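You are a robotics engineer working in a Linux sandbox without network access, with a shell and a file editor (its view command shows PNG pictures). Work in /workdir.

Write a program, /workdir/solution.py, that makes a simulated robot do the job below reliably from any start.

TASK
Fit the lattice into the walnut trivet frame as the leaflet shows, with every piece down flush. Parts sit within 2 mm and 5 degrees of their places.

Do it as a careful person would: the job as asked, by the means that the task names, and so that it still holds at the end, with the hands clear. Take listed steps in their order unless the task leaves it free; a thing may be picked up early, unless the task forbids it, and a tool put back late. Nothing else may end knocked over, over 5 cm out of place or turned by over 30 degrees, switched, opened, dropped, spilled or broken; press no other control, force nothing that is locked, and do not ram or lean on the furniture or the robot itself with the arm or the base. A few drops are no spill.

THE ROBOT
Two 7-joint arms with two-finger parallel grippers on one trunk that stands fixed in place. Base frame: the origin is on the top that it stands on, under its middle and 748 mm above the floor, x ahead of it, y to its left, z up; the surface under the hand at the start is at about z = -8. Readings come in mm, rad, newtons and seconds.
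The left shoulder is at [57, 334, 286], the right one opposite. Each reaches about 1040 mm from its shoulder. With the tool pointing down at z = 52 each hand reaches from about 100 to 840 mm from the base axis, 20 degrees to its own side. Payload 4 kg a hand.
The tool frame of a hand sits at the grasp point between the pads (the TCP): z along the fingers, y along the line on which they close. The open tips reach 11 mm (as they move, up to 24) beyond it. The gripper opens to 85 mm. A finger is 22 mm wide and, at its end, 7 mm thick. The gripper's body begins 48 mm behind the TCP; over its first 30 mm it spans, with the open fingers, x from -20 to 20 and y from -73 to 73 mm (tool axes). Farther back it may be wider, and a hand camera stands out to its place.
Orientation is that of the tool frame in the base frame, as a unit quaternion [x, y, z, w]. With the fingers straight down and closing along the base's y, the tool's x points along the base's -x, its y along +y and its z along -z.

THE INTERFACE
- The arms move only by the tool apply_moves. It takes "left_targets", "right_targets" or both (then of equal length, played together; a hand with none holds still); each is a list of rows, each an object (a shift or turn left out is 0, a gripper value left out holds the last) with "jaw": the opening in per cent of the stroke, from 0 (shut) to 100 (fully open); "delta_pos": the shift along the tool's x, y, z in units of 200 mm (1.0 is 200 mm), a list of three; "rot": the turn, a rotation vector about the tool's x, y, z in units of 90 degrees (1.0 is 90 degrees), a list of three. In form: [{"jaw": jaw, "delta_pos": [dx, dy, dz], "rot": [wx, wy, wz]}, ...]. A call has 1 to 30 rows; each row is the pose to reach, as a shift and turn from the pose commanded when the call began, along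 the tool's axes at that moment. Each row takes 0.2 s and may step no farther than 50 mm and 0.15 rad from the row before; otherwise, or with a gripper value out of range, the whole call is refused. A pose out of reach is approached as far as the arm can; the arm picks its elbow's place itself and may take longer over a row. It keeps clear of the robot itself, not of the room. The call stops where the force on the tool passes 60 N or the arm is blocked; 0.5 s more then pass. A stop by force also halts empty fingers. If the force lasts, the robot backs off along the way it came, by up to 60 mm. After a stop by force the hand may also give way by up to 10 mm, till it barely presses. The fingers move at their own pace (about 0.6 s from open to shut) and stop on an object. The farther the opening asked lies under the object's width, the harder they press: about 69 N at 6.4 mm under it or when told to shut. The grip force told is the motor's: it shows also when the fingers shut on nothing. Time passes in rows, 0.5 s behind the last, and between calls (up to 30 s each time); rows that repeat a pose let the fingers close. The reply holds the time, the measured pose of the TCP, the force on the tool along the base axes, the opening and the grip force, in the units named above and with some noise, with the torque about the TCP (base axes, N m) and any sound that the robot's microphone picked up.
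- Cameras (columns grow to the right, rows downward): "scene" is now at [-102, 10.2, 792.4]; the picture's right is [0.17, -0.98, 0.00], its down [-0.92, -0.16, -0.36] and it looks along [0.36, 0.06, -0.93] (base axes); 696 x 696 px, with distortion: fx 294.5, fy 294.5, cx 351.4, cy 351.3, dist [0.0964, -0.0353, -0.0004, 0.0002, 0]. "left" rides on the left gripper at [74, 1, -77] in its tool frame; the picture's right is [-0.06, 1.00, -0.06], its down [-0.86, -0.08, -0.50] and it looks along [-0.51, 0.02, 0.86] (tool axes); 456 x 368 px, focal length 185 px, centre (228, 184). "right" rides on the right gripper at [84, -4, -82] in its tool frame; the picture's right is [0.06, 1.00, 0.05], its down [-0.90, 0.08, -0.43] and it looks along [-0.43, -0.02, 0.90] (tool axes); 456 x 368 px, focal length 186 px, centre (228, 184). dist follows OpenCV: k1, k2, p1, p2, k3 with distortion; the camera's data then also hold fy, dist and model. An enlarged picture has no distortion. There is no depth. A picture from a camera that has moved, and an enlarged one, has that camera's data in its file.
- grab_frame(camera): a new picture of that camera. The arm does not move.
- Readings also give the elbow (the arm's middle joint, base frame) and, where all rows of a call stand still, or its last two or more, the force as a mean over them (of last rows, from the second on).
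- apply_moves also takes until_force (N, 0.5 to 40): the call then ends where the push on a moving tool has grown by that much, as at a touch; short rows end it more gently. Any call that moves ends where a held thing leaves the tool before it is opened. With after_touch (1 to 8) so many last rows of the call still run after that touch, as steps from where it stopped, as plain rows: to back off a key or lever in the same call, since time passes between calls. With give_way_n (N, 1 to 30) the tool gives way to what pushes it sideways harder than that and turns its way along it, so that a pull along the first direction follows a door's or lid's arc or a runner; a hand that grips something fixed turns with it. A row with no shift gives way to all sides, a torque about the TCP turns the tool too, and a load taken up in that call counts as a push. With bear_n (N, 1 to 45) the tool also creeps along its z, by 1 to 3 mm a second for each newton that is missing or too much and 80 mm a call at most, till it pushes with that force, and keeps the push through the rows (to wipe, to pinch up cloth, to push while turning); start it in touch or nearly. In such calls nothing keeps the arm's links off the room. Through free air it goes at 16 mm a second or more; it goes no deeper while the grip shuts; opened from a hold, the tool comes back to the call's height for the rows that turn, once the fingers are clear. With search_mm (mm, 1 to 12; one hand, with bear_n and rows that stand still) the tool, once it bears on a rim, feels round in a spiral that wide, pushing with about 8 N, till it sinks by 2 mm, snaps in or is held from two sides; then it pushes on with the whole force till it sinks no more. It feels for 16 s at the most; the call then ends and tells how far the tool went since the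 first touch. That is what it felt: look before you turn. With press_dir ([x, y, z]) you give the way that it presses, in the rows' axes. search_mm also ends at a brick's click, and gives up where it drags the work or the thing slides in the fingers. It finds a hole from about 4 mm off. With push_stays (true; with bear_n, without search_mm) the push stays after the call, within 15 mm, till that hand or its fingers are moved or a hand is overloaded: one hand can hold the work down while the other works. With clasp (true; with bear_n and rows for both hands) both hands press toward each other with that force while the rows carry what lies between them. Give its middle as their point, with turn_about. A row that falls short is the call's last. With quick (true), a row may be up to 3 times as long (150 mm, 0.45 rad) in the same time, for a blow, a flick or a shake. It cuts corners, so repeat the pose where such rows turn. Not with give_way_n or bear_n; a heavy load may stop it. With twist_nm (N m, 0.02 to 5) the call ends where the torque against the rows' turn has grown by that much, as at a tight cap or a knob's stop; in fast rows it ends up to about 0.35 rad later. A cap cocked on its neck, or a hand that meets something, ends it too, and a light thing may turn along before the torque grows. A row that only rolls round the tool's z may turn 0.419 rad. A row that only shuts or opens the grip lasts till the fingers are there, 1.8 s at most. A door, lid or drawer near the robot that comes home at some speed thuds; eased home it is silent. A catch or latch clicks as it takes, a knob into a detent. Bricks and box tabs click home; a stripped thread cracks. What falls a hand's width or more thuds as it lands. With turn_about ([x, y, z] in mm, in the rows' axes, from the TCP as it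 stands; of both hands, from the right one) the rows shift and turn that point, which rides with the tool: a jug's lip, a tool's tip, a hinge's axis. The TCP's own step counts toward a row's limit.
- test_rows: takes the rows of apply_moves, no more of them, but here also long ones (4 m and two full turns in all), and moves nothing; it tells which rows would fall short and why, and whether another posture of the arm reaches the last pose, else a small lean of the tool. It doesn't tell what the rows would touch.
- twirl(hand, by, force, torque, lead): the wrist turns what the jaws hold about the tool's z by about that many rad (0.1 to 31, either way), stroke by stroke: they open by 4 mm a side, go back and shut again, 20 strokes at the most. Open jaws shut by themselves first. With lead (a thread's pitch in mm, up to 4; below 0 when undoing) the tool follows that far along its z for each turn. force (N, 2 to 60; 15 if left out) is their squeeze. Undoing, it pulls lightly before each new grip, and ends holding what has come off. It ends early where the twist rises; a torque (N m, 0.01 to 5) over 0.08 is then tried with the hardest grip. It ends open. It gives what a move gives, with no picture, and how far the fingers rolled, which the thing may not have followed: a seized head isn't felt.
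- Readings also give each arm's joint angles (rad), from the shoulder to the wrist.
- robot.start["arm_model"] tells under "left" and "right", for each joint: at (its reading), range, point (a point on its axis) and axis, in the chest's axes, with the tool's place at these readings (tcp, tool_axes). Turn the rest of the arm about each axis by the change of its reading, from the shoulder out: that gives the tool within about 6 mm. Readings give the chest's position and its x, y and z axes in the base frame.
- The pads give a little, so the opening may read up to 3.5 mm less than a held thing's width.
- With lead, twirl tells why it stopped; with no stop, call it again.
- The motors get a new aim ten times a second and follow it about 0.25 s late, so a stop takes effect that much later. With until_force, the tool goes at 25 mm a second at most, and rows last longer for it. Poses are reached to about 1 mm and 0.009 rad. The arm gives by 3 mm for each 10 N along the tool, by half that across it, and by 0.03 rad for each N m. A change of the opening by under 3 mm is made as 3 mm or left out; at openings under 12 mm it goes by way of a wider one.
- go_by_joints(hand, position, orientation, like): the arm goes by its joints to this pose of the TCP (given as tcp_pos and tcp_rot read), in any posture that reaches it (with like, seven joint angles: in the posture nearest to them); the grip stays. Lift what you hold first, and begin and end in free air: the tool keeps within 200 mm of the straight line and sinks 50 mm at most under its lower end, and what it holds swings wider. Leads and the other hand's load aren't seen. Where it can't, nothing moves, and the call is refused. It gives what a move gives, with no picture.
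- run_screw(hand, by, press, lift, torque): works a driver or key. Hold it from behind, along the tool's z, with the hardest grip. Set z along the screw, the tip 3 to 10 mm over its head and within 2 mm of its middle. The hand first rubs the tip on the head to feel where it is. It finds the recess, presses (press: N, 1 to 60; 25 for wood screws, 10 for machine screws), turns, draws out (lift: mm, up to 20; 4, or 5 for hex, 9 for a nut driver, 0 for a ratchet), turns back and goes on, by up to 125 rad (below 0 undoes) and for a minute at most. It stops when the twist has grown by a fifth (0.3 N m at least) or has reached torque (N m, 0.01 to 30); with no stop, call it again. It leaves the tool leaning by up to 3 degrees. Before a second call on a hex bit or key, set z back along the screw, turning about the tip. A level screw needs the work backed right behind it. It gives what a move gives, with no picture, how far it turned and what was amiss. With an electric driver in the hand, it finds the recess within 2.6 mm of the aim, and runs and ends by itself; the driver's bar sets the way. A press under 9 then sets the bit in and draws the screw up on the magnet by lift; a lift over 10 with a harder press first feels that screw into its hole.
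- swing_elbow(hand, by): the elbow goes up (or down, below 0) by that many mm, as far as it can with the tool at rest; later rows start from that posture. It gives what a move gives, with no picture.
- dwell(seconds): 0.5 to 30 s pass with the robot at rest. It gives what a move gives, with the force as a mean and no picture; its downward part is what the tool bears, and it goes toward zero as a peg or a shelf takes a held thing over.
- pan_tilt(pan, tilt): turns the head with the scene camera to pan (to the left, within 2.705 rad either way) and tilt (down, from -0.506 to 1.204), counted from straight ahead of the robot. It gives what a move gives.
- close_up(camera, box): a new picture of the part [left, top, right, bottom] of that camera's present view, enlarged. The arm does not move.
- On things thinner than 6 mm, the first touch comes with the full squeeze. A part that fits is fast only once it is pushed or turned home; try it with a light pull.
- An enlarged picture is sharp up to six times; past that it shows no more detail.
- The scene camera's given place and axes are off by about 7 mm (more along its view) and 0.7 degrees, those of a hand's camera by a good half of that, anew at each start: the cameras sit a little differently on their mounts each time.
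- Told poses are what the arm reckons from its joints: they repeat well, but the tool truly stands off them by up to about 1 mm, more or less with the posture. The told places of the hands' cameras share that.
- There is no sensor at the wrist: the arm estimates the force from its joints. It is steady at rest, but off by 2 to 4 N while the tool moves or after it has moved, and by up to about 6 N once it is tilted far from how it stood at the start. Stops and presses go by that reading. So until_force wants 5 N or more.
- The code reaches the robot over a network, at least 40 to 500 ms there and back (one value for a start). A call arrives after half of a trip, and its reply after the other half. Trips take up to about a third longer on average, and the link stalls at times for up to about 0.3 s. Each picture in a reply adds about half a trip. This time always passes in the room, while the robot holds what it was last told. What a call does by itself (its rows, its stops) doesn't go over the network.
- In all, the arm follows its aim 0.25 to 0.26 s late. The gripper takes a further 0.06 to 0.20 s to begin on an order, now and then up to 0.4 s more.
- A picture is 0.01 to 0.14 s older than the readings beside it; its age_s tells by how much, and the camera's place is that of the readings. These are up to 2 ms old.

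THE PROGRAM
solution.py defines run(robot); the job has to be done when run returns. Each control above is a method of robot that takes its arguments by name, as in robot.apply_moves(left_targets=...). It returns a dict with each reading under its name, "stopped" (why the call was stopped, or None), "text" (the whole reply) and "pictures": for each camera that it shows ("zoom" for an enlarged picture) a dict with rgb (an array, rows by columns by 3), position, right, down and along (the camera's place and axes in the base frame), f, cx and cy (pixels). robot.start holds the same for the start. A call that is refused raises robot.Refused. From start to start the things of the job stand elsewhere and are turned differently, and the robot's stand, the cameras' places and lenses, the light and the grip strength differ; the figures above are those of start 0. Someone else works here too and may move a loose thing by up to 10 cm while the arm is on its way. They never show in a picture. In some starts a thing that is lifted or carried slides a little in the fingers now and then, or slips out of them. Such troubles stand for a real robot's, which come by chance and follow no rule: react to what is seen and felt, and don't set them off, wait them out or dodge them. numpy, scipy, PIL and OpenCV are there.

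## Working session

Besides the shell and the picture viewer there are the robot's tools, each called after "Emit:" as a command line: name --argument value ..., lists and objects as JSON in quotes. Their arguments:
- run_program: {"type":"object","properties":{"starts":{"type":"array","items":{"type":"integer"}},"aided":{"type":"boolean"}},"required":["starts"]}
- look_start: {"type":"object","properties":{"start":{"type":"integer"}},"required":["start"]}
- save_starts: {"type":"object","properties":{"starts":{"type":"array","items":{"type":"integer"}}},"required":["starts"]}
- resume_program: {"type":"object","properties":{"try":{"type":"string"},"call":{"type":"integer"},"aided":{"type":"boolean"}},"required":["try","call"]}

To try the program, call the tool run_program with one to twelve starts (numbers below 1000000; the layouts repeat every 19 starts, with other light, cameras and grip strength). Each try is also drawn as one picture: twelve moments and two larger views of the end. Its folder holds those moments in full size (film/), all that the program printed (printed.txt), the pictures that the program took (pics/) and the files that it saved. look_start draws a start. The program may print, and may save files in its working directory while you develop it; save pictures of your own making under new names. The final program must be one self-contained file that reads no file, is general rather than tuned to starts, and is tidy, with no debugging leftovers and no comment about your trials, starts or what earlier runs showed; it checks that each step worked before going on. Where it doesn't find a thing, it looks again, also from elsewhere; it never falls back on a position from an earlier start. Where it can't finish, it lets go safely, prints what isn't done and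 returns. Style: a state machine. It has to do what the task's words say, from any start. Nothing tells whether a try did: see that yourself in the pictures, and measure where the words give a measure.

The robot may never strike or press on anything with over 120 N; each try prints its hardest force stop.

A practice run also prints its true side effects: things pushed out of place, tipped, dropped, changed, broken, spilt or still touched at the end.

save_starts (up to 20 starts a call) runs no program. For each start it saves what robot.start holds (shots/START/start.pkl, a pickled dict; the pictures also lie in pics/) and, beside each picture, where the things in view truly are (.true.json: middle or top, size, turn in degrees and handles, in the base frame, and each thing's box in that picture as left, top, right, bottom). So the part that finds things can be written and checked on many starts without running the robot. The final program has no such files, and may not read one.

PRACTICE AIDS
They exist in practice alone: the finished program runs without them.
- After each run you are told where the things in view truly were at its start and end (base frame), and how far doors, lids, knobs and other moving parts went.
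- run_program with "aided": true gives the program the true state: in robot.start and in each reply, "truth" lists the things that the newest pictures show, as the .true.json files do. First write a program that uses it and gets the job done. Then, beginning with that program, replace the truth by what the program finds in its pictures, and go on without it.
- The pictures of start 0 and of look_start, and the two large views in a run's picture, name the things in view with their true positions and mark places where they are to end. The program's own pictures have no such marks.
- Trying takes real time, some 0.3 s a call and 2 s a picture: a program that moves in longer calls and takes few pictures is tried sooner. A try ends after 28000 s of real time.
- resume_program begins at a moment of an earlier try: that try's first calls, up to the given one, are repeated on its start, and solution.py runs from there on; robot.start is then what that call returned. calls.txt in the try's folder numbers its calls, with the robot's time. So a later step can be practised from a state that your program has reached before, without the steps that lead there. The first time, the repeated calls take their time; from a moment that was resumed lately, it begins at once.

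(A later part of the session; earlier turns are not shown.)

```bash
cd /workdir && cat src/30_survey.py src/40_rig.py
```

```text
# ---------------------------------------------------------------- what lies on the table

@dataclass(eq=False)
class Table:
    """The table's top. Its y axis points to the long side at which the leaflet stands, before a wall."""
    pose: np.ndarray
    half: np.ndarray

    def spots(self, along, across):
        return apply(self.pose, block(along, across, (0,)) * (*self.half, 1))

    def holds(self, points, margin=110.0):
        return (np.abs(apply(inv(self.pose), points)[..., :2]) < self.half - margin).all(-1)

    def elbow_room(self, points):
        """How far the points are from where the room's walls and furniture may begin."""
        x, y, _ = apply(inv(self.pose), points).T
        wall = max(self.half[1], apply(inv(self.pose), ARM_FEET.corners(20))[:, 1].max())
        return np.min([self.half[0] + 200 - np.abs(x), wall - y, self.half[1] + 350 + y], axis=0)


class Tints:
    """A coarse copy of a view in terms of redness, yellowness and lightness, and what lies behind each pixel."""

    TABLE, HOLDER, JIG, FRAME, HIDDEN = range(5)

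    def __init__(self, view, jig, table):
        k = min(1.0, np.linalg.norm(jig.centre - view.pose[:3, 3]) / view.f / 1.2)
        rgb = cv2.resize(view.rgb, None, fx=k, fy=k, interpolation=cv2.INTER_AREA)
        self.view = replace(view, rgb=rgb, f=view.f * k, centre=(view.centre + 0.5) * k - 0.5)
        r, g, b = np.log(cv2.GaussianBlur(np.float32(rgb), (0, 0), 0.7) + 4).transpose(2, 0, 1)
        self.values = np.stack([r - g, g - b, r])
        self.label([(jig, self.JIG)])
        rows, columns = np.mgrid[:rgb.shape[0]:4, :rgb.shape[1]:4]
        spots = self.view.on_level(np.stack([columns, rows], -1), 0.0)
        near = (self.labels[::4, ::4] == self.TABLE) & table.holds(spots, 50)
        samples = self.values[:, ::4, ::4][:, near] if near.any() else self.values.reshape(3, -1)
        self.table = np.median(samples[:, samples[0] <= np.percentile(samples[0], 60)], axis=1)
        self.green = self.values[0] < 0.55 * self.table[0]

    def label(self, bodies):
        self.labels = np.zeros(self.values.shape[1:], np.uint8)
        for body, label in [*bodies, *((blocker, self.HIDDEN) for blocker in self.view.blockers)]:
            body.paint(self.view, self.labels, label)
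        self.labels = cv2.dilate(self.labels, np.ones((3, 3), np.uint8))

    def relative_to(self, label, default):
        chosen = self.labels == label
        usual = np.median(self.values[:, chosen], axis=1) if chosen.sum() > 300 else np.float32(default)
        return self.values - usual[:, None, None]

    def vote(self, mask):
        """1 where the mask holds, -1 where it doesn't, 0 where the table can't be seen."""
        return np.where(self.labels == self.TABLE, np.where(mask, 1, -1), 0).astype(np.float32)

    def dark_grey(self):
        red, yellow, light = self.values
        return ~self.green & (red + yellow < 0.3) & (light < self.table[2] + 0.3)

    def wood(self):
        """Evidence (-1 to 1) that a pixel shows a loose part."""
        red, yellow, _ = self.relative_to(self.HOLDER, (0.02, 0.04, 0))
        light = self.values[2] - self.table[2]
        warm = np.exp(light) * (1 - np.exp(-red - yellow)) > 0.2
        evidence = np.where(~self.green & (red > -0.07) & (warm | (light > 0.45)), 1, -1).astype(np.float32)
        for label, against in ((self.JIG, -0.3), (self.FRAME, -0.8)):
            red, yellow, light = self.relative_to(label, (0.15, 0.25, 4.7))
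            odd = np.sqrt((red / 0.04) ** 2 + (yellow / 0.07) ** 2 + (np.maximum(light, 0) / 0.17) ** 2)
            foreign = ((odd > 3) & (light > -0.3) & ~self.green) | (red > 0.3)
            foreign = cv2.morphologyEx(np.uint8(foreign), cv2.MORPH_OPEN, np.ones((3, 3), np.uint8)) > 0
            chosen = self.labels == label
            evidence[chosen] = np.where(foreign, 0.8, np.where(odd < 2, against, 0))[chosen]
        evidence[self.labels == self.HIDDEN] = 0
        return evidence


def leaflet_shape(width):
    """A leaning board; its origin is the middle of its lower edge."""
    return Shape([np.concatenate([block(0.5, (0, 0.458), (0,)), block(0.5, (0.365, 0.375), (0.632,))]) * width], 12.0)


def notch_score(fit):
    """How well the pictures bear out the edges of the part's notches."""
    half = fit.body.shape.half
    middle = half[0] * Kit.PITCH / 2 / Kit.STRIP if fit.body.kind == "strip" else 0.0
    return sum((outline.support() - 0.4)[np.abs(np.abs(outline.points[:, 0]) - middle) < 1.7 * half[1]].sum()
               for outline in fit.outlines)


def end_support(fit):
    """How well the pictures bear out a part, with its ends and notches counting as much as its long edges."""
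    if not fit.outlines:
        return 0.0
    support, across, outer = (np.concatenate(column) for column in zip(
        *((outline.support(), np.abs(outline.tangents[:, 0]) < 0.9, outline.outer) for outline in fit.outlines)))
    weights = np.where(outer, 1.0, 0.3)
    ends, sides = (support[group] @ weights[group] / (weights[group].sum() + 0.3) for group in (across, ~across))
    return float(np.sqrt(ends * sides))


PART_DOUBT = spread(5, (8, 5, 5))
SURE = 0.68


def fit_part(part, views, others, rolls=(0, 90), reach=4.0):
    """The best fit of a part near the given pose, whichever way it is rolled about its length."""
    def attempt(body, *reaches):
        return Fit(body, views, PART_DOUBT, others).align(reaches[0], 3).refine(*reaches[1:])

    best = max((attempt(part.at(part.pose @ turn(np.radians(roll) * EX)), reach, 2.5, 1.5, 1.0) for roll in rolls),
               key=Fit.support)
    flips = (0.0,) if part.kind == "cherry" else (0.0, np.pi)
    return max((Fit(best.body.at(best.body.pose @ turn(flip * EX)), views, PART_DOUBT, others).refine(1.5, 1.0, 0.7)
                for flip in flips), key=notch_score)


def kinds_of(things):
    return collections.Counter(thing.kind for thing in things)


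def count_at(poses, part):
    return sum(gap(part.pose, other)[0] < 4 for other in poses)


class Scene:
    """What is known of the table and the things on it."""

    def __init__(self, kit, frame_pose, views):
        self.plan = self.table_area = self.leaflet = None
        self.holders, self.loose, self.unconfirmed = [], [], []
        self.table = Table(pose(0.6 * frame_pose[:3, 3]), np.array([400.0, 400.0]))
        self.set_frame(kit, frame_pose)
        self.find_fixtures(views)
        quarters = [frame_pose @ turn(k * np.pi / 2 * EZ) for k in range(4)]
        self.set_frame(kit, min(quarters, key=lambda option: gap(option, self.leaflet.pose)[1]))

    def set_frame(self, kit, frame_pose):
        self.kit, self.seats = kit, leaflet_steps(kit)
        self.jig, self.frame = Body(kit.jig, frame_pose, "jig"), Body(kit.frame, frame_pose, "frame")

    @property
    def fitted(self):
        return [seat.part for seat in self.seats if seat.part]

    @property
    def table_z(self):
        return self.jig.centre[2] - self.kit.rim_height

    def fixtures(self):
        return [self.jig, *self.holders, ARM_FEET, self.leaflet]

    def things(self, without=None):
        return [thing for thing in (*self.fixtures(), *self.loose, *self.fitted) if thing is not without]

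    def around(self, body, without=None):
        return [thing for thing in self.things(without or body)
                if thing.distance(body.centre) < body.shape.half.max() + 60]

    def votes(self, tints, images, height):
        return sum(self.plan.warp(t.view, image, self.table_z + height) for t, image in zip(tints, images))

    def label(self, tints, hidden=()):
        bodies = [(holder, Tints.HOLDER) for holder in self.holders]
        bodies += [(self.jig, Tints.JIG), (self.frame, Tints.FRAME)]
        for tint in tints:
            tint.label(bodies + [(body, Tints.HIDDEN) for body in (ARM_FEET, self.leaflet, *hidden)])
            tint.labels[self.plan.unwarp(tint.view, self.table_area, self.table_z) == 0] = Tints.HIDDEN

    def find_fixtures(self, views):
        tints = [Tints(view, self.jig, self.table) for view in views]
        self.find_table(tints)
        self.find_leaflet(views, tints)
        self.find_holders(views, tints)

    def find_table(self, tints):
        """Lays a rectangle round the green top."""
        self.plan = Plan(SURROUNDINGS, 2.5)
        green = np.uint8(self.votes(tints, [t.vote(t.green) for t in tints], 0) > 0.5)
        green = cv2.morphologyEx(green, cv2.MORPH_OPEN, np.ones((9, 9), np.uint8))
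        _, labels, stats, _ = cv2.connectedComponentsWithStats(cv2.dilate(green, np.ones((41, 41), np.uint8)))
        green[labels != 1 + stats[1:, cv2.CC_STAT_AREA].argmax()] = 0
        middle, size, degrees = cv2.minAreaRect(cv2.findNonZero(green))
        yaw, half = np.radians(degrees + 90 * (size[0] < size[1])), self.plan.grain * np.sort(size)[::-1] / 2
        self.table = Table(pose((*self.plan.place(*middle), self.table_z)) @ turn(yaw * EZ), half)
        self.plan = Plan(self.table.spots(1, 1), 2.5)
        self.table_area = np.uint8(self.table.holds(self.plan.cells(self.table_z), 10))

    def find_leaflet(self, views, tints):
        """Finds the side of the table that shows the most paper, and there the leaflet's lower edge."""
        paper = [t.vote(~t.green & ~(t.dark_grey() & (t.values[0] < 0.12))) for t in tints]
        image = np.clip(self.votes(tints, paper, 0), -1, 1) * self.table_area
        broad = cv2.erode(np.uint8(image > 0.5), np.ones((21, 21), np.uint8)) > 0
        if apply(inv(self.table.pose), self.plan.cells(self.table_z)[broad])[:, 1].sum() < 0:
            self.table.pose = self.table.pose @ turn(np.pi * EZ)
        yaws, found = heading(self.table.pose) + np.radians(np.arange(-35, 36, 2.5)), []
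        for width in range(370, 471, 15):
            def pattern(x, y):
                inside = (abs(x) < width / 2) & (y > 0)
                return np.where(inside, 1, -1) * (abs(x) < 255) * (abs(y) < 25)
            found.append((*self.plan.match(image, pattern, 262, yaws, cv2.TM_CCORR), width))
        _, place, yaw, width = max(found, key=lambda item: item[0])
        start = Body(leaflet_shape(width), pose((*place, self.table_z)) @ turn(yaw * EZ), "leaflet")
        fit = Fit(start, views, spread((10, 10, 1), (0.1, 0.1, 3)), scale_doubt=0.04).refine(10, 8, 5, 3, 2)
        self.leaflet = Body(leaflet_shape(width * fit.scale), fit.body.pose, "leaflet")

    def find_holders(self, views, tints):
        self.holders = []
        doubt = spread((5, 5, 0.5), (0.1, 0.1, 3))
        shapes = list(self.kit.holders)
        while shapes:
            self.label(tints)
            image = np.clip(self.votes(tints, [t.vote(t.dark_grey()) for t in tints], 9), -1, 1)
            image[self.table_area == 0] = -1
            fits = []
            for shape in shapes:
                def pattern(x, y):
                    outside = np.maximum(abs(x) - shape.half[0], abs(y) - shape.half[1])
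                    return np.where(outside < 0, 1, -1) * (outside < 12)
                _, place, yaw = self.plan.match(image, pattern, 175, np.radians(np.arange(0, 180, 3)), cv2.TM_CCORR)
                for extra in (0, np.pi / 2):
                    start = Body(shape, pose((*place, self.table_z)) @ turn((yaw + extra) * EZ), "holder")
                    fits.append(Fit(start, views, doubt, [self.jig]).align(8, 4).refine(3, 2, 1))
            best = max(fits, key=Fit.support)
            if best.support() < 0.3:
                break
            self.holders.append(best.body)
            shapes.remove(best.body.shape)

    def take_stock(self, views):
        """Checks the seats in their order and finds the loose parts; tells whether it is sure of every part."""
        entered, due = [], True
        for seat in self.seats:
            if seat.part or due:
                start = seat.part or Body(self.kit.parts[seat.kind], self.frame.pose @ seat.pose, seat.kind)
                others = [part for part in {self.frame, *self.fitted, *entered} if part is not start]
                fit = Fit(start, views, spread((1, 1, 3), (1, 3, 1)), others).refine(2.5, 1.5, 1.0)
                due = fit.support() > (0.45 if seat.part else 0.65)
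                if not due or gap(start.pose, fit.body.pose)[0] > 2.0:
                    seat.part = None
                entered += [seat.part or fit.body] * due
        supports, parts = self.find_parts(views, entered), list(entered)
        for part in sorted(supports, key=supports.get, reverse=True):
            wanted = part.kind in kinds_of(self.seats) - kinds_of(parts) or supports[part] > 0.82
            distinct = all(other.distance(part.centre) > 1 for other in parts)
            if wanted and distinct and count_at(self.unconfirmed, part) < (3 if supports[part] > SURE else 1):
                parts.append(part)
        self.loose = [part for part in parts if part not in self.fitted]
        return not kinds_of(self.seats) - kinds_of(part for part in parts if supports.get(part, 1.0) > SURE)

    def refit(self, part, views):
        """Fits a part again that should still rest where it was, with its notches on either side."""
        upright = np.abs(part.pose[2, :3])
        doubt = spread(3 - 2 * upright, 1 + 2 * upright)
        fit = Fit(part, views, doubt, self.around(part), [FIXED, spread(1, 0.08)]).align(4, 2).refine(2, 1)
        flips = (0.0,) if part.kind == "cherry" else (0.0, np.pi)
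        return max((Fit(part.at(fit.body.pose @ turn(flip * EX)), fit.views, doubt, fit.others, FIXED).refine(1, 0.6)
                    for flip in flips), key=notch_score)

    def strays(self):
        """The loose parts that lie in the way of the lattice."""
        inner = (Kit.INNER + 8) * self.kit.scale
        return [part for part in self.loose if not any(seat.has_entered(self.frame.pose, part) for seat in self.seats)
                and np.abs(apply(inv(self.frame.pose) @ part.pose, part.shape.points)[:, :2]).max(1).min() < inner]

    def find_parts(self, views, known):
        """What may be parts, apart from the known ones, and how well the views bear each out."""
        tints = [Tints(view, self.jig, self.table) for view in views]
        self.label(tints, known)
        evidence = [tint.wood() for tint in tints]
        redness = [tint.relative_to(Tints.HOLDER, (0.02, 0, 0))[0] for tint in tints]
        heights = np.arange(3.0, 52.0, 6.0)
        unsearched, supports, best = self.table_area.copy(), {}, None
        for _ in range(45):
            if best is None:
                soft = [cv2.GaussianBlur(image, (0, 0), 1.6) for image in evidence]
                stack = np.array([self.votes(tints, soft, height) for height in heights])
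                best = cv2.GaussianBlur(np.maximum(stack.max(0), 0), (0, 0), 2.0)
            _, score, _, cell = cv2.minMaxLoc(best * unsearched)
            if score < 0.3:
                break
            cv2.circle(unsearched, cell, 6, 0, -1)
            seed = np.append(self.plan.place(*cell), self.table_z + heights[stack[:, cell[1], cell[0]].argmax()])
            if fit := self.part_at(seed, views, tints, soft, redness, known):
                supports[fit.body] = end_support(fit)
                if supports[fit.body] > SURE:
                    known, best = [*known, fit.body], None
                    for tint, image in zip(tints, evidence):
                        Body(Shape([fit.body.corners(1.5)]), np.eye(4)).paint(tint.view, image, -0.1)
        return supports

    def part_at(self, seed, views, tints, soft, redness, known):
        """Lays a bar of a part's length through the seed, then fits the part that has its colour."""
        def sample(images, points):
            return np.array([cv2.remap(image, np.float32(t.view.project(points)[0]), None, cv2.INTER_LINEAR)
                             for t, image in zip(tints, images)])

        def line(bars, half):
            yaw, pitch = bars[:, 3], bars[:, 4]
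            along = np.stack([np.cos(yaw) * np.cos(pitch), np.sin(yaw) * np.cos(pitch), -np.sin(pitch)], 1)
            return bars[:, None, :3] + np.linspace(2 - half, half - 2, int(half / 2))[:, None] * along[:, None]

        def lay(half):
            bars = np.c_[seed + random.normal(0, (2, 2, 4), (2000, 3)), random.uniform(0, np.pi, 2000),
                         random.normal(0, 6 / half, 2000) * random.integers(0, 2, 2000)]
            bars[:, :3] = line(bars, half)[np.arange(2000), random.integers(0, int(half / 2), 2000)]
            for noise in (3.0, 2.0, 1.5, 1.0, 0.6, 0.0):
                points = line(bars, half)
                score = sample(soft, points).sum(0).mean(1) - 0.5 * np.abs(bars[:, 4]) - 0.003 * bars[:, 2]
                score -= np.maximum(self.table_z + 2 - points[..., 2].min(1), 0)
                bars = np.tile(bars[np.argsort(-score)[:12]], (40, 1))
                bars[12:] += noise * random.normal(0, (1, 1, 1, 1.5 / half, 1.5 / half), (468, 5))
            return bars[:1]

        def colour(bar, half):
            points = line(bar, half)
            wood = sample(soft, points) > 0.4
            red = np.median(sample(redness, points)[wood]) if wood.any() else 0.0
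            return ("strip", "cherry", "red")[int(red > 0.125) + int(red > 0.45)], wood.any(0).mean()

        random = np.random.default_rng(0)
        half = self.kit.parts["red"].half[0]
        kind, cover = colour(bar := lay(half), half)
        if kind == "strip":
            half = self.kit.parts[kind].half[0]
            cover = colour(bar := lay(half), half)[1]
        if cover < 0.3:
            return None
        x, y, z, yaw, pitch = bar[0]
        guess = Body(self.kit.parts[kind], pose((x, y, z)) @ turn(yaw * EZ) @ turn(pitch * EY), kind)
        others = [thing for thing in (*self.fixtures(), *known) if thing.distance(guess.centre) < half + 60]
        fits = [fit_part(guess, views, others)]
        if fits[0].support() < 0.72:
            fits += [fit_part(guess, views, others, (-45, 0, 45, 90), 7.0), fit_part(fits[0].body, views, others)]
        fit = max(fits, key=Fit.support)
        core = apply(fit.body.pose, block(np.linspace(-0.9, 0.9, 9) * half, (0,), (-4, 0, 4)))
        buried = max((np.mean(thing.distance(core) < -0.3) for thing in others), default=0.0)
        sunk = fit.body.corners()[:, 2].min() < self.table_z - 5
        return fit if end_support(fit) > 0.5 and buried < 0.3 and not sunk else None
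# ---------------------------------------------------------------- driving the robot

def between(a, b, shares):
    twist = rotvec(inv(a) @ b)
    return [pose(a[:3, 3] + t * (b - a)[:3, 3], a[:3, :3] @ rot(t * twist)) for t in shares]


def raised(tools, height):
    return pose(height * EZ) @ tools


class Arm:
    """One arm with its hand and camera. aim is the pose last commanded; load (in tool axes) is held with grip."""

    def __init__(self, rig, hand):
        self.rig, self.hand = rig, hand
        self.kinematics, self.camera = Kinematics(rig.robot.start, hand), Camera(rig.robot, hand)
        self.aim, self.rest, self.load, self.grip = self.tool, self.q, None, None
        self.mount = inv(self.tool) @ Camera.pose_of(rig.robot.start["pictures"][hand])
        balls = self.bulk()[0]
        self.column = Balls(balls.centres[:7], balls.radii[:7])

    def read(self, name):
        return np.array(self.rig.reading[f"{self.hand}_{name}"], float)

    @property
    def tool(self):
        return pose(self.read("tcp_pos"), Rotation.from_quat(self.read("tcp_rot")).as_matrix())

    @property
    def q(self):
        return self.read("joint angles")

    @property
    def opening(self):
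        return float(np.clip(self.read("gripper_width"), self.grip.width if self.load else 0.0, FULL_OPENING))

    @property
    def other(self):
        return self.rig.arms[OTHER[self.hand]]

    def bulk(self, q=None):
        return arm_bulk(self.kinematics, self.q if q is None else q, self.opening, self.tool if q is None else None)

    def held(self):
        return self.load.at(self.tool @ self.load.pose)

    def take(self, part, hold):
        self.load = part.at(inv(self.tool) @ part.pose)
        self.grip = replace(hold, tool=inv(self.load.pose))

    def grips(self, width):
        return max(width - 4.0, 1.5) < self.read("gripper_width") < width + 2.5

    def arrived(self, goal, stopped):
        distance, angle = gap(self.tool, goal)
        there = not stopped and distance < 2.5 and angle < 1.5
        way = (goal - self.aim)[:3, 3]
        short = between(self.aim, goal, [(self.tool - self.aim)[:3, 3] @ way / max(way @ way, 1.0)])[0]
        self.aim = goal if there else short if max(gap(short, self.tool)) < 1.5 else self.tool
        return there

    def move(self, goal, step=40.0, **options):
        """Goes straight to the goal; tells whether it got there."""
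        distance, angle = gap(self.aim, goal)
        count = int(max(distance, 5.5 * angle) / step) + 1
        path = between(self.aim, goal, np.arange(1, count + 1) / count)
        for first in range(0, len(path), 30):
            leg = path[first:first + 30]
            rows = [{"delta_pos": (row[:3, 3] / 200).tolist(), "rot": (rotvec(row) / (np.pi / 2)).tolist()}
                    for row in inv(self.aim) @ leg]
            if not self.arrived(leg[-1], self.rig.call("apply_moves", **{self.hand + "_targets": rows}, **options)):
                return False
        return True

    def set_jaws(self, opening):
        self.rig.call("apply_moves", **{self.hand + "_targets": [{"jaw": 100 * opening / FULL_OPENING}] * 2})

    def swing_to(self, q):
        """Goes by the joints to a posture; tells whether it got there."""
        goal = self.kinematics.forward(q)[0][0]
        try:
            stopped = self.rig.call("go_by_joints", hand=self.hand, position=goal[:3, 3].tolist(), like=list(q),
                                    orientation=Rotation.from_matrix(goal[:3, :3]).as_quat().tolist())
        except self.rig.robot.Refused:
            return False
        return self.arrived(goal, stopped)

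    def look(self, points, grain):
        return replace(self.camera.look(self.tool @ self.mount, points, grain), blockers=self.rig.bulk())


class Rig:
    """The robot and its latest readings."""

    def __init__(self, robot):
        self.robot, self.reading, self.calibrated = robot, robot.start, False
        self.arms = {hand: Arm(self, hand) for hand in HANDS}
        self.cameras = {"scene": Camera(robot, "scene"), **{hand: arm.camera for hand, arm in self.arms.items()}}
        self.head = Camera.pose_of(robot.start["pictures"]["scene"])

    def call(self, control, **arguments):
        self.reading = getattr(self.robot, control)(**arguments)
        return self.reading["stopped"]

    def bulk(self):
        return [MAST, *(piece for arm in self.arms.values() for piece in arm.bulk())]

    def turn_head(self, pan, tilt):
        self.call("pan_tilt", pan=pan, tilt=tilt)
        self.head = Camera.pose_of(self.robot.grab_frame(camera="scene")["pictures"]["scene"])

    def look(self, points, grain):
        return replace(self.cameras["scene"].look(self.head, points, grain), blockers=self.bulk())
```

```bash
cd /workdir && cat src/50_plan.py
```

```text
# ---------------------------------------------------------------- planning

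HOVER = 62.0
RELEASE_OPENING = 13
HANDOVER_COST = 4.0
DETOURS = ((0, 0, 30), (0, 0, 80), (0, 0, 200), (60, 0, 0), (-60, 0, 10))


@dataclass(eq=False)
class Hold:
    """A way to hold a part: the tool's pose and the way out in the part's axes, and the width between the pads."""
    tool: np.ndarray
    outward: np.ndarray
    width: float
    cost: float = 0.0
    to_ground: bool = False

    def backed_off(self, distance):
        return pose(distance * self.outward) @ self.tool

    @property
    def offset(self):
        return apply(self.tool, tip_reach(self.width) * EZ)[0]

    def giving_cost(self):
        """Low where it leaves the part's middle free for the other hand."""
        inward = max(self.tool[0, 2] * np.sign(self.offset), 0)
        return np.interp(abs(self.offset), (0, 28, 45), (2.5, 0.3, 0)) + 4 * inward


@functools.lru_cache(maxsize=None)
def holds_from(shape, face):
    """Holds from one of a part's four long faces; even faces are the narrow ones."""
    length, thick, height = shape.half
    top, width = (thick, 2 * height) if face % 2 else (height, 2 * thick)
    depths = ((2 * thick - 0.7, 0.0), (3.8, 1.5)) if face % 2 else ((10.0, 0.0), (7.5, 0.5), (5.5, 1.5))
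    offsets = [x for x in (0, 7, 14, 22, 46, 60) if x < length - 14] + [length - 11]
    side, holds = turn(face * np.pi / 2 * EX), []
    for x, lean, flip, (depth, cost) in itertools.product(sorted({*offsets, *np.negative(offsets)}),
                                                          np.radians(range(-45, 46, 15)), (0.0, np.pi), depths):
        if abs(x + PAD_HALF * np.sign(lean) * np.cos(lean)) < length - 3:
            tips = pose((x, 0, top - depth + PAD_HALF * abs(np.sin(lean)))) @ turn(lean * EY) @ turn(flip * EZ)
            holds.append(Hold(side @ tips @ FINGERS_DOWN @ pose(-tip_reach(width) * EZ), side[:3, 2], width,
                              cost + 1.2 * abs(lean) + 1.5 * lean ** 2 + 0.004 * abs(x), depth > 2 * top - 1))
    return holds


@dataclass(eq=False)
class Approach:
    """An arm's way to a hold on a part at some pose, with its posture a little way off."""
    cost: float
    arm: Arm = None
    hold: Hold = None
    target: np.ndarray = None
    q: np.ndarray = None
    opening: int = RELEASE_OPENING
    part: Body = None

    def __lt__(self, other):
        return self.cost < other.cost

    def __bool__(self):
        return bool(np.isfinite(self.cost))


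NO_WAY = Approach(np.inf)


class Planner:
    """Finds holds, postures and routes that keep clear of what is known."""

    FAR = 25.0

    def __init__(self, rig, scene):
        self.rig, self.scene = rig, scene

    def obstacles(self, arm, other_q=None, without=None):
        other = arm.other
        return [*self.scene.things(without), MAST, *other.bulk(other_q), *([other.held()] if other.load else [])]

    def distances(self, points, obstacles, reach):
        flat = points.reshape(-1, 3)
        found, low, high = np.full(len(flat), reach), flat.min(0), flat.max(0)
        for obstacle in obstacles:
            box = obstacle.corners(reach)
            if (box.min(0) < high).all() and (box.max(0) > low).all():
                near = np.flatnonzero(((flat > box.min(0)) & (flat < box.max(0))).all(1))
                spare = 6.0 * (obstacle is self.scene.leaflet)
                found[near] = np.minimum(found[near], obstacle.distance(flat[near]) - spare)
        return np.minimum(found, self.scene.table.elbow_room(flat)).reshape(points.shape[:-1])

    def hand_room(self, tools, opening, obstacles, load=None):
        """The least clearance of the hand and its load at each pose; bulkier pieces count as a little larger."""
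        points = hand_points(round(opening))
        spare = np.interp(tip_reach(opening) - points[:, 2], (22, 55), (0, 5))
        if load:
            carried = np.concatenate([load.corners(), apply(load.pose, load.shape.points[::3])])
            points, spare = np.concatenate([points, carried]), np.pad(spare, (0, len(carried)))
        world = points @ tools[:, :3, :3].transpose(0, 2, 1) + tools[:, None, :3, 3]
        above = world[..., 2] - self.scene.table_z + np.where(spare > 0, 0, 6)
        return (np.minimum(self.distances(world, obstacles, self.FAR), above) - spare).min(1)

    def arm_room(self, arm, q, obstacles):
        tools, joints, _ = arm.kinematics.forward(q)
        centres, radii = arm_balls(joints, tools)
        room = np.minimum(self.distances(centres, obstacles, 100.0), centres[..., 2] - self.scene.table_z) - radii
        return np.minimum(room[:, 8:].min(1), (arm.column.distance(centres[:, 19:]) - radii[19:]).min(1))

    def reach(self, arm, tools, offs, obstacles):
        """What it costs the arm to get from the poses offs to the tool poses, and its postures at offs."""
        costs, postures = np.full(len(tools), np.inf), np.zeros((len(tools), 7))
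        for roll in (0.0, 0.9, -0.9):
            rest = np.flatnonzero(costs > 0.8)
            if not len(rest):
                break
            q, there = arm.kinematics.postures(tools[rest], roll)
            q_off, near = arm.kinematics.solve(offs[rest], q)
            room = np.minimum(self.arm_room(arm, q, obstacles), self.arm_room(arm, q_off, obstacles))
            slack = np.minimum(arm.kinematics.slack(q), arm.kinematics.slack(q_off))
            cost = 0.5 * abs(roll) + 5 * np.maximum(0.25 - slack, 0) + 0.05 * np.maximum(20 - room, 0)
            cost += 3 * np.maximum(0.3 - np.abs(q[:, 5]), 0) + 2 * np.maximum(np.abs(q_off[:, 4]) - 1.7, 0)
            cost += 0.06 * np.abs(q_off - arm.q).max(1)
            usable = there & near & (room > 0) & (slack > 0.04) & (np.abs(q - q_off).max(1) < 0.7)
            better = usable & (cost < costs[rest])
            costs[rest[better]], postures[rest[better]] = cost[better], q_off[better]
        return costs, postures

    def clear_posture(self, arm, tools, costs):
        """The posture for the best of the tool poses that leave the hand room all round; None if there is none."""
        obstacles = self.obstacles(arm)
        effort, postures = self.reach(arm, tools, tools, obstacles)
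        effort[self.hand_room(tools, FULL_OPENING, [*obstacles, arm.column]) < 18] = np.inf
        return postures[np.argmin(costs + effort)] if np.isfinite(effort).any() else None

    def viewpoint(self, arm, eye, target):
        """A posture in which the hand's camera looks past the fingers at the target, from near the eye."""
        steps, tools, costs = np.arange(-300, 301, 60), [], []
        for shift, yaw in itertools.product(block(steps, steps, (0,)), np.radians(range(-120, 181, 60))):
            axes = (tool_down(eye, np.pi + yaw) @ arm.mount)[:3, :3]
            tilt = Rotation.align_vectors([target - eye - shift], [axes @ (0, -0.2, 1)])[0]
            tools.append(pose(eye + shift, tilt.as_matrix() @ axes) @ inv(arm.mount))
            costs.append(np.linalg.norm(shift) / 100 + 0.5 * abs(yaw) + tilt.magnitude())
        tools = np.array(tools)
        wall = self.scene.table.elbow_room(tools[:, :3, 3] - 200 * tools[:, :3, 2])
        return self.clear_posture(arm, tools, costs + 0.05 * np.maximum(130 - wall, 0))

    def lookout(self, arm):
        """A posture out of the way, from which the hand's camera overlooks the arm's side of the table."""
        spots = self.scene.table.spots(np.linspace(-0.9, 0.9, 19), np.linspace(-0.9, 0.9, 13))
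        own = (SIDE[arm.hand] * spots[:, 1] > 0) & (np.linalg.norm(spots, axis=1) < 1000)
        return self.viewpoint(arm, np.array([490.0, SIDE[arm.hand] * 550, 490]), spots[own].mean(0))

    def seatings(self, arm, holds, seat):
        """For each hold, the best way for the arm to bring the part to its seat."""
        best, obstacles = [NO_WAY] * len(holds), [*self.scene.fixtures(), MAST, *arm.other.bulk(arm.other.rest)]
        for target in seat.poses(self.scene.frame.pose):
            tools = raised(target @ np.array([hold.tool for hold in holds]), 14.0)
            upright = np.flatnonzero((tools[:, 2, 2] < -0.55) & (np.abs(tools[:, 2, 1]) < 0.3))
            if len(upright):
                costs, postures = self.reach(arm, tools[upright], raised(tools[upright], HOVER - 14), obstacles)
                costs[self.hand_room(tools[upright], RELEASE_OPENING, [*obstacles[1:], arm.column]) < 2] = np.inf
                for i, cost, q in zip(upright, costs, postures):
                    share = abs(holds[i].offset) / self.scene.kit.parts[seat.kind].half[0]
                    best[i] = min(best[i], Approach(cost + share + 3 * share ** 2, arm, holds[i], target, q))
        return best

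    def onward_costs(self, arm, holds, seat):
        """For each hold, what it costs to get the part from there to its seat, if need be through the other hand."""
        if seat is None:
            return np.array([0.02 * abs(hold.offset) for hold in holds])
        shape = self.scene.kit.parts[seat.kind]
        plain = [hold for face in (0, 2) for hold in holds_from(shape, face)
                 if hold.cost < 1.2 and abs(hold.offset) < 1]
        relay = min(way.cost + hold.cost for way, hold in zip(self.seatings(arm.other, plain, seat), plain))
        relay = HANDOVER_COST + min(relay, HANDOVER_COST)
        upside_down = [seat.kind != "cherry" and hold.outward @ seat.pose[2, :3] < -0.5 for hold in holds]
        return np.minimum([way.cost for way in self.seatings(arm, holds, seat)],
                          [relay + hold.giving_cost() + 5 * wrong for hold, wrong in zip(holds, upside_down)])

    def pickup(self, arm, part, seat, shunned, shift=(0, 0, 0)):
        """The best way for the arm to pick the part up. Pads that close on its faces also roll it a little."""
        best = NO_WAY
        obstacles = self.obstacles(arm, arm.other.rest, part)
        for roll, face in itertools.product(np.radians((0, 14, -14, 28, -28)), range(4)):
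            target, extra = pose(shift) @ part.pose @ turn(roll * EX), 9 * abs(roll)
            holds = holds_from(part.shape, face)
            if extra > best.cost or (roll and face % 2) or (target[:3, :3] @ holds[0].outward)[2] < 0.6:
                continue
            tools = target @ np.array([hold.tool for hold in holds])
            lift = pose(HOVER * target[:3, :3] @ holds[0].outward)
            costs, postures = self.reach(arm, tools, lift @ tools, obstacles)
            costs += extra + np.array([hold.cost for hold in holds]) + self.onward_costs(arm, holds, seat)
            for hand, tool in shunned:
                apart = np.linalg.norm((tools - tool)[:, :3, 3], axis=1)
                alike = (apart < 12) & (tools[:, :3, 0] @ tool[:3, 0] > 0.9)
                costs += (hand == arm.hand) * (0.7 * (apart < 100) + 2.5 * alike)
            for i in np.argsort(costs):
                if costs[i] >= best.cost:
                    break
                way = np.array(between(tools[i], lift @ tools[i], (0, 0.15, 0.5, 1)))
                for play, cost in ((14, 0.0), (7, 0.6)):
                    opening = max(round(holds[i].width + play + 12 * abs(roll)), RELEASE_OPENING)
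                    room = self.hand_room(way, opening, [*obstacles, arm.column]).min()
                    if room > 0.4:
                        cost += costs[i] + 0.35 * max(4 - room, 0)
                        best = min(best, Approach(cost, arm, holds[i], target, postures[i], opening, part))
        return best

    def fingertip(self, arm, points, part):
        """The best way to set one finger's tip on each of the points in turn; its target is the first tool pose."""
        yaws = heading(part.pose) + np.arange(8) * np.pi / 4
        options = list(itertools.product(yaws, (0.0, 0.25, -0.25, 0.55, -0.55), (1, -1)))
        tip = np.array([PAD_HALF, (RELEASE_OPENING + FINGER_THICK) / 2, -tip_reach(RELEASE_OPENING)])
        tools = np.array([[tool_down(point, yaw) @ turn(lean * EY) @ pose(tip * (np.sign(lean), finger, 1))
                           for yaw, lean, finger in options] for point in points])
        obstacles = self.obstacles(arm, arm.other.rest, part)
        costs = np.array([4 * abs(lean) for _, lean, _ in options])
        for stage in tools[::-1]:
            cost, postures = self.reach(arm, stage, raised(stage, 30.0), obstacles)
            room = self.hand_room(raised(stage, 2.0), RELEASE_OPENING, [*obstacles, arm.column])
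            costs += np.where(room > 1, cost + 0.1 * np.maximum(5 - room, 0), np.inf)
        best = costs.argmin()
        return Approach(costs[best], arm, None, tools[0, best], postures[best], part=part)

    def drag(self, part, seat):
        """A way to draw a hemmed-in part, by a finger on its top, to where it can be picked up; and the shift."""
        arms, along = self.rig.arms.values(), unit(part.pose[:3, 0] * (1, 1, 0))
        obstacles = [*self.scene.things(part), MAST, *(arm.column for arm in arms)]
        outline = apply(part.pose, part.shape.points) + 1.5 * EZ
        beside = part.centre + block((-28, 0, 28), (-36, -26, -16, 16, 26, 36), (0,)) @ [along, np.cross(EZ, along), EZ]
        headings = np.radians([*np.arange(0, 360, 22.5), -4, 4, 176, 184])
        shifts = np.array([d * rot(angle * EZ) @ along for d in (20, 35, 60, 100, 150, 220) for angle in headings])
        rooms = self.distances(outline + np.linspace(0, shifts, 16)[:, :, None], obstacles, self.FAR).min(2)
        shifts = shifts[rooms.min(0) > min(rooms[0, 0], 0.0) - 0.6]
        if not len(shifts):
            return NO_WAY, None
        merit = (self.distances(beside + shifts[:, None], obstacles, self.FAR) > 1).mean(1)
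        merit -= np.linalg.norm(shifts, axis=1) / 400
        top, first = part.centre + np.abs(part.pose[2, 1:3]) @ part.shape.half[1:] * EZ, None
        for shift in shifts[np.argsort(-merit)[:24]]:
            if self.scene.table.holds(top + shift) \
                    and (way := min(self.fingertip(arm, np.linspace(top, top + shift, 4), part) for arm in arms)):
                if any(self.pickup(arm, part, seat, [], shift) for arm in arms):
                    return way, shift
                first = first or (way, shift)
        return first or (NO_WAY, None)

    def free_spot(self, arm):
        """The best way to set the arm's load down on a clear part of the table."""
        random, half, grip = np.random.default_rng(0), arm.load.shape.half, arm.grip
        upright = turn(np.arctan2(grip.outward[1], grip.outward[2]) * EX)
        height = self.scene.table_z + np.abs(grip.outward) @ half
        targets = np.array([pose((x, y, height)) @ turn(yaw * EZ) @ upright
                            for x, y, yaw in random.uniform((150, -520, -np.pi), (620, 520, np.pi), (600, 3))])
        tools, obstacles = targets @ grip.tool, self.obstacles(arm)
        costs, postures = self.reach(arm, tools, raised(tools, HOVER), obstacles)
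        costs += 0.05 * (half[0] + 40 - self.distances(targets[:, :3, 3], [*obstacles, arm.column], half[0] + 40))
        costs += 0.001 * (np.abs(targets[:, 1, 3]) + np.linalg.norm((tools - arm.tool)[:, :3, 3], axis=1))
        for i in np.argsort(costs)[:80]:
            room = self.hand_room(raised(tools[[i]], 5), grip.width + 10, [*obstacles, arm.column], arm.load)[0]
            if room > 5 and self.scene.table.holds(targets[i, :3, 3]):
                return Approach(costs[i], arm, grip, targets[i], postures[i])
        return NO_WAY

    def rooms(self, arm, q, obstacles):
        """The clearance of the arm, and that of the hand with its load, in each of the postures."""
        tools = arm.kinematics.forward(q)[0]
        return np.array([self.arm_room(arm, q, obstacles),
                         self.hand_room(tools, arm.opening, [*obstacles, arm.column], arm.load)])

    def way_up(self, arm, height):
        """The clearest pose straight above the hand, up to the given height."""
        tools = np.array([raised(arm.aim, rise) for rise in np.linspace(max(height - arm.aim[2, 3], 0), 0, 12)])
        return tools[self.hand_room(tools, arm.opening, self.obstacles(arm), arm.load).clip(None, 8).argmax()]

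    def passable(self, arm, a, b, obstacles, margin):
        """Whether the swing from one posture to another keeps clear; near its ends it may be as close as they are."""
        q = np.linspace(a, b, 3 + int(np.abs((b - a) * (1, 1, 1, 1, 0.6, 0.6, 0.3)).max() / 0.03))
        path = arm.kinematics.forward(q)[0][:, :3, 3]
        astray = np.linalg.norm(path - np.linspace(path[0], path[-1], len(q)), axis=1).max()
        if astray > 180 or path[:, 2].min() < path[[0, -1], 2].min() - 40:
            return False
        rooms = self.rooms(arm, q, obstacles)
        excused = [rooms[:, [end]] - 1 + 0.15 * np.maximum(np.linalg.norm(path - path[end], axis=1) - 70, 0)
                   for end in (0, -1)]
        return bool((rooms >= np.minimum(np.minimum(*excused), margin)).all())

    def waypoints(self, arm, goal, obstacles):
        """Clear postures near the start, the goal and their middle, and ahead of the robot."""
        kinematics, side = arm.kinematics, SIDE[arm.hand]
        seeds = np.repeat(np.linspace(arm.q, goal, 3), len(DETOURS), axis=0)
        tools = kinematics.forward(seeds)[0]
        tools[:, :3, 3] += np.tile(DETOURS, (3, 1))
        near, found = kinematics.solve(tools, seeds)
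        ahead = np.array([tool_down(place, np.pi) for place in ((380, side * 300, 330), (300, side * 60, 200))])
        neutral = [np.append(q[:6], spin) for q in kinematics.postures(ahead, 0.0)[0] for spin in (arm.q[6], goal[6])]
        postures = np.array([*near[found], *neutral])
        over_table = self.scene.table.holds(kinematics.forward(postures)[0][:, :3, 3], 60) | (arm.load is None)
        return postures[over_table & (self.rooms(arm, postures, obstacles).min(0) > 6)]

    def route(self, arm, goal, barred=()):
        """Postures to go through on the way to the goal posture; None if there is no clear way."""
        obstacles = self.obstacles(arm)
        nodes = [arm.q, goal, *self.waypoints(arm, goal, obstacles)]
        return self.connect(arm, nodes, obstacles, barred, 12.0) or self.connect(arm, nodes, obstacles, barred, 6.0)

    def connect(self, arm, nodes, obstacles, barred, margin):
        """The shortest chain of postures from the first to the second that keeps the margin."""
        queue, seen = [(0.0, (0,))], set()
        while queue:
            cost, chain = heapq.heappop(queue)
            leg = [nodes[i] for i in chain[-2:]]
            if chain[-1] in seen or any(np.abs(np.subtract(leg, bar)).max() < 0.08 for bar in barred) \
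                    or (len(leg) == 2 and not self.passable(arm, *leg, obstacles, margin)):
                continue
            if chain[-1] == 1:
                return [nodes[i] for i in chain[1:]]
            seen.add(chain[-1])
            for i, node in enumerate(nodes):
                heapq.heappush(queue, (cost + 0.4 + np.abs(node - leg[-1]).max(), (*chain, i)))
        return None

    def handover(self, giver, seat, shunned):
        """The giver's and the taker's ways to a place where the part can change hands."""
        taker, shape, grip = giver.other, giver.load.shape, giver.grip
        holds = [hold for face in range(4) for hold in holds_from(shape, face)]
        costs = self.onward_costs(taker, holds, seat)
        costs += [hold.cost + 0.5 * abs(hold.outward @ grip.outward) for hold in holds]
        width, tries = round(grip.width), 0
        leaving = np.concatenate([apply(grip.backed_off(d), hand_points(width + 10)) for d in (0, 10, 25, 45)])
        staying = Body(hand_shape(width), grip.tool)
        for hold in (holds[i] for i in np.argsort(costs) if holds[i] not in shunned):
            if abs(hold.offset - grip.offset) < 25:
                continue
            opening = round(hold.width + 12)
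            coming = np.concatenate([apply(hold.backed_off(d), hand_points(opening)) for d in (0, 10, 25, 45)])
            if min(staying.distance(coming).min(), Body(hand_shape(opening), hold.tool).distance(leaving).min()) < 3.5:
                continue
            if (ways := self.meeting(giver, hold, opening, len(shunned))) or (tries := tries + 1) > 12:
                return ways
        return None

    def meeting(self, giver, hold, opening, attempt):
        """A pose of the part, low over the table, at which both hands have room for their holds."""
        random, count, grip = np.random.default_rng(attempt), 1200, giver.grip
        across = unit(grip.tool[:3, 2] - hold.tool[:3, 2] + 0.01 * (hold.offset - grip.offset) * EX)
        level = Rotation.align_vectors([-SIDE[giver.hand] * EY], [across])[0]
        turns = Rotation.from_euler("yxz", random.uniform(-1, 1, (4 * count, 3)) * (np.pi, 0.3, 0.8)) * level
        sag = np.maximum(turns.apply(grip.tool[:3, 2])[:, 2], turns.apply(hold.tool[:3, 2])[:, 2])
        chosen = np.argsort(sag)[:count]
        targets = np.tile(np.eye(4), (count, 1, 1))
        targets[:, :3, :3] = turns[chosen].as_matrix()
        targets[:, :3, 3] = random.uniform((200, -260, 85), (600, 260, 260), (count, 3)) + self.scene.table_z * EZ
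        over_work = np.linalg.norm(targets[:, :2, 3] - self.scene.frame.centre[:2], axis=1) < 150
        costs = sag[chosen] + 0.008 * targets[:, 2, 3] + 0.5 * over_work
        obstacles, columns = [*self.scene.things(), MAST], [arm.column for arm in self.rig.arms.values()]
        sides, postures = ((giver, grip, 0.0), (giver.other, hold, HOVER)), []
        for arm, way, off in sides:
            cost, q = self.reach(arm, targets @ way.backed_off(HOVER - off), targets @ way.backed_off(off), obstacles)
            costs += cost
            postures.append(q)
        for i in np.argsort(costs)[:min(60, np.isfinite(costs).sum())]:
            corners = giver.load.at(targets[i]).corners()
            hands = np.array([targets[i] @ way.backed_off(d) for way in (grip, hold) for d in (0, HOVER)])
            room = min(self.hand_room(hands, 30, obstacles + columns).min(),
                       self.distances(corners, obstacles, self.FAR).min(),
                       corners[:, 2].min() - self.scene.table_z - 50)
            if room > 15 and self.arm_room(giver, postures[0][i], giver.other.bulk(postures[1][i]))[0] > 25:
                return [Approach(costs[i], arm, way, targets[i], q[i], opening)
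                        for (arm, way, _), q in zip(sides, postures)]
        return None
```

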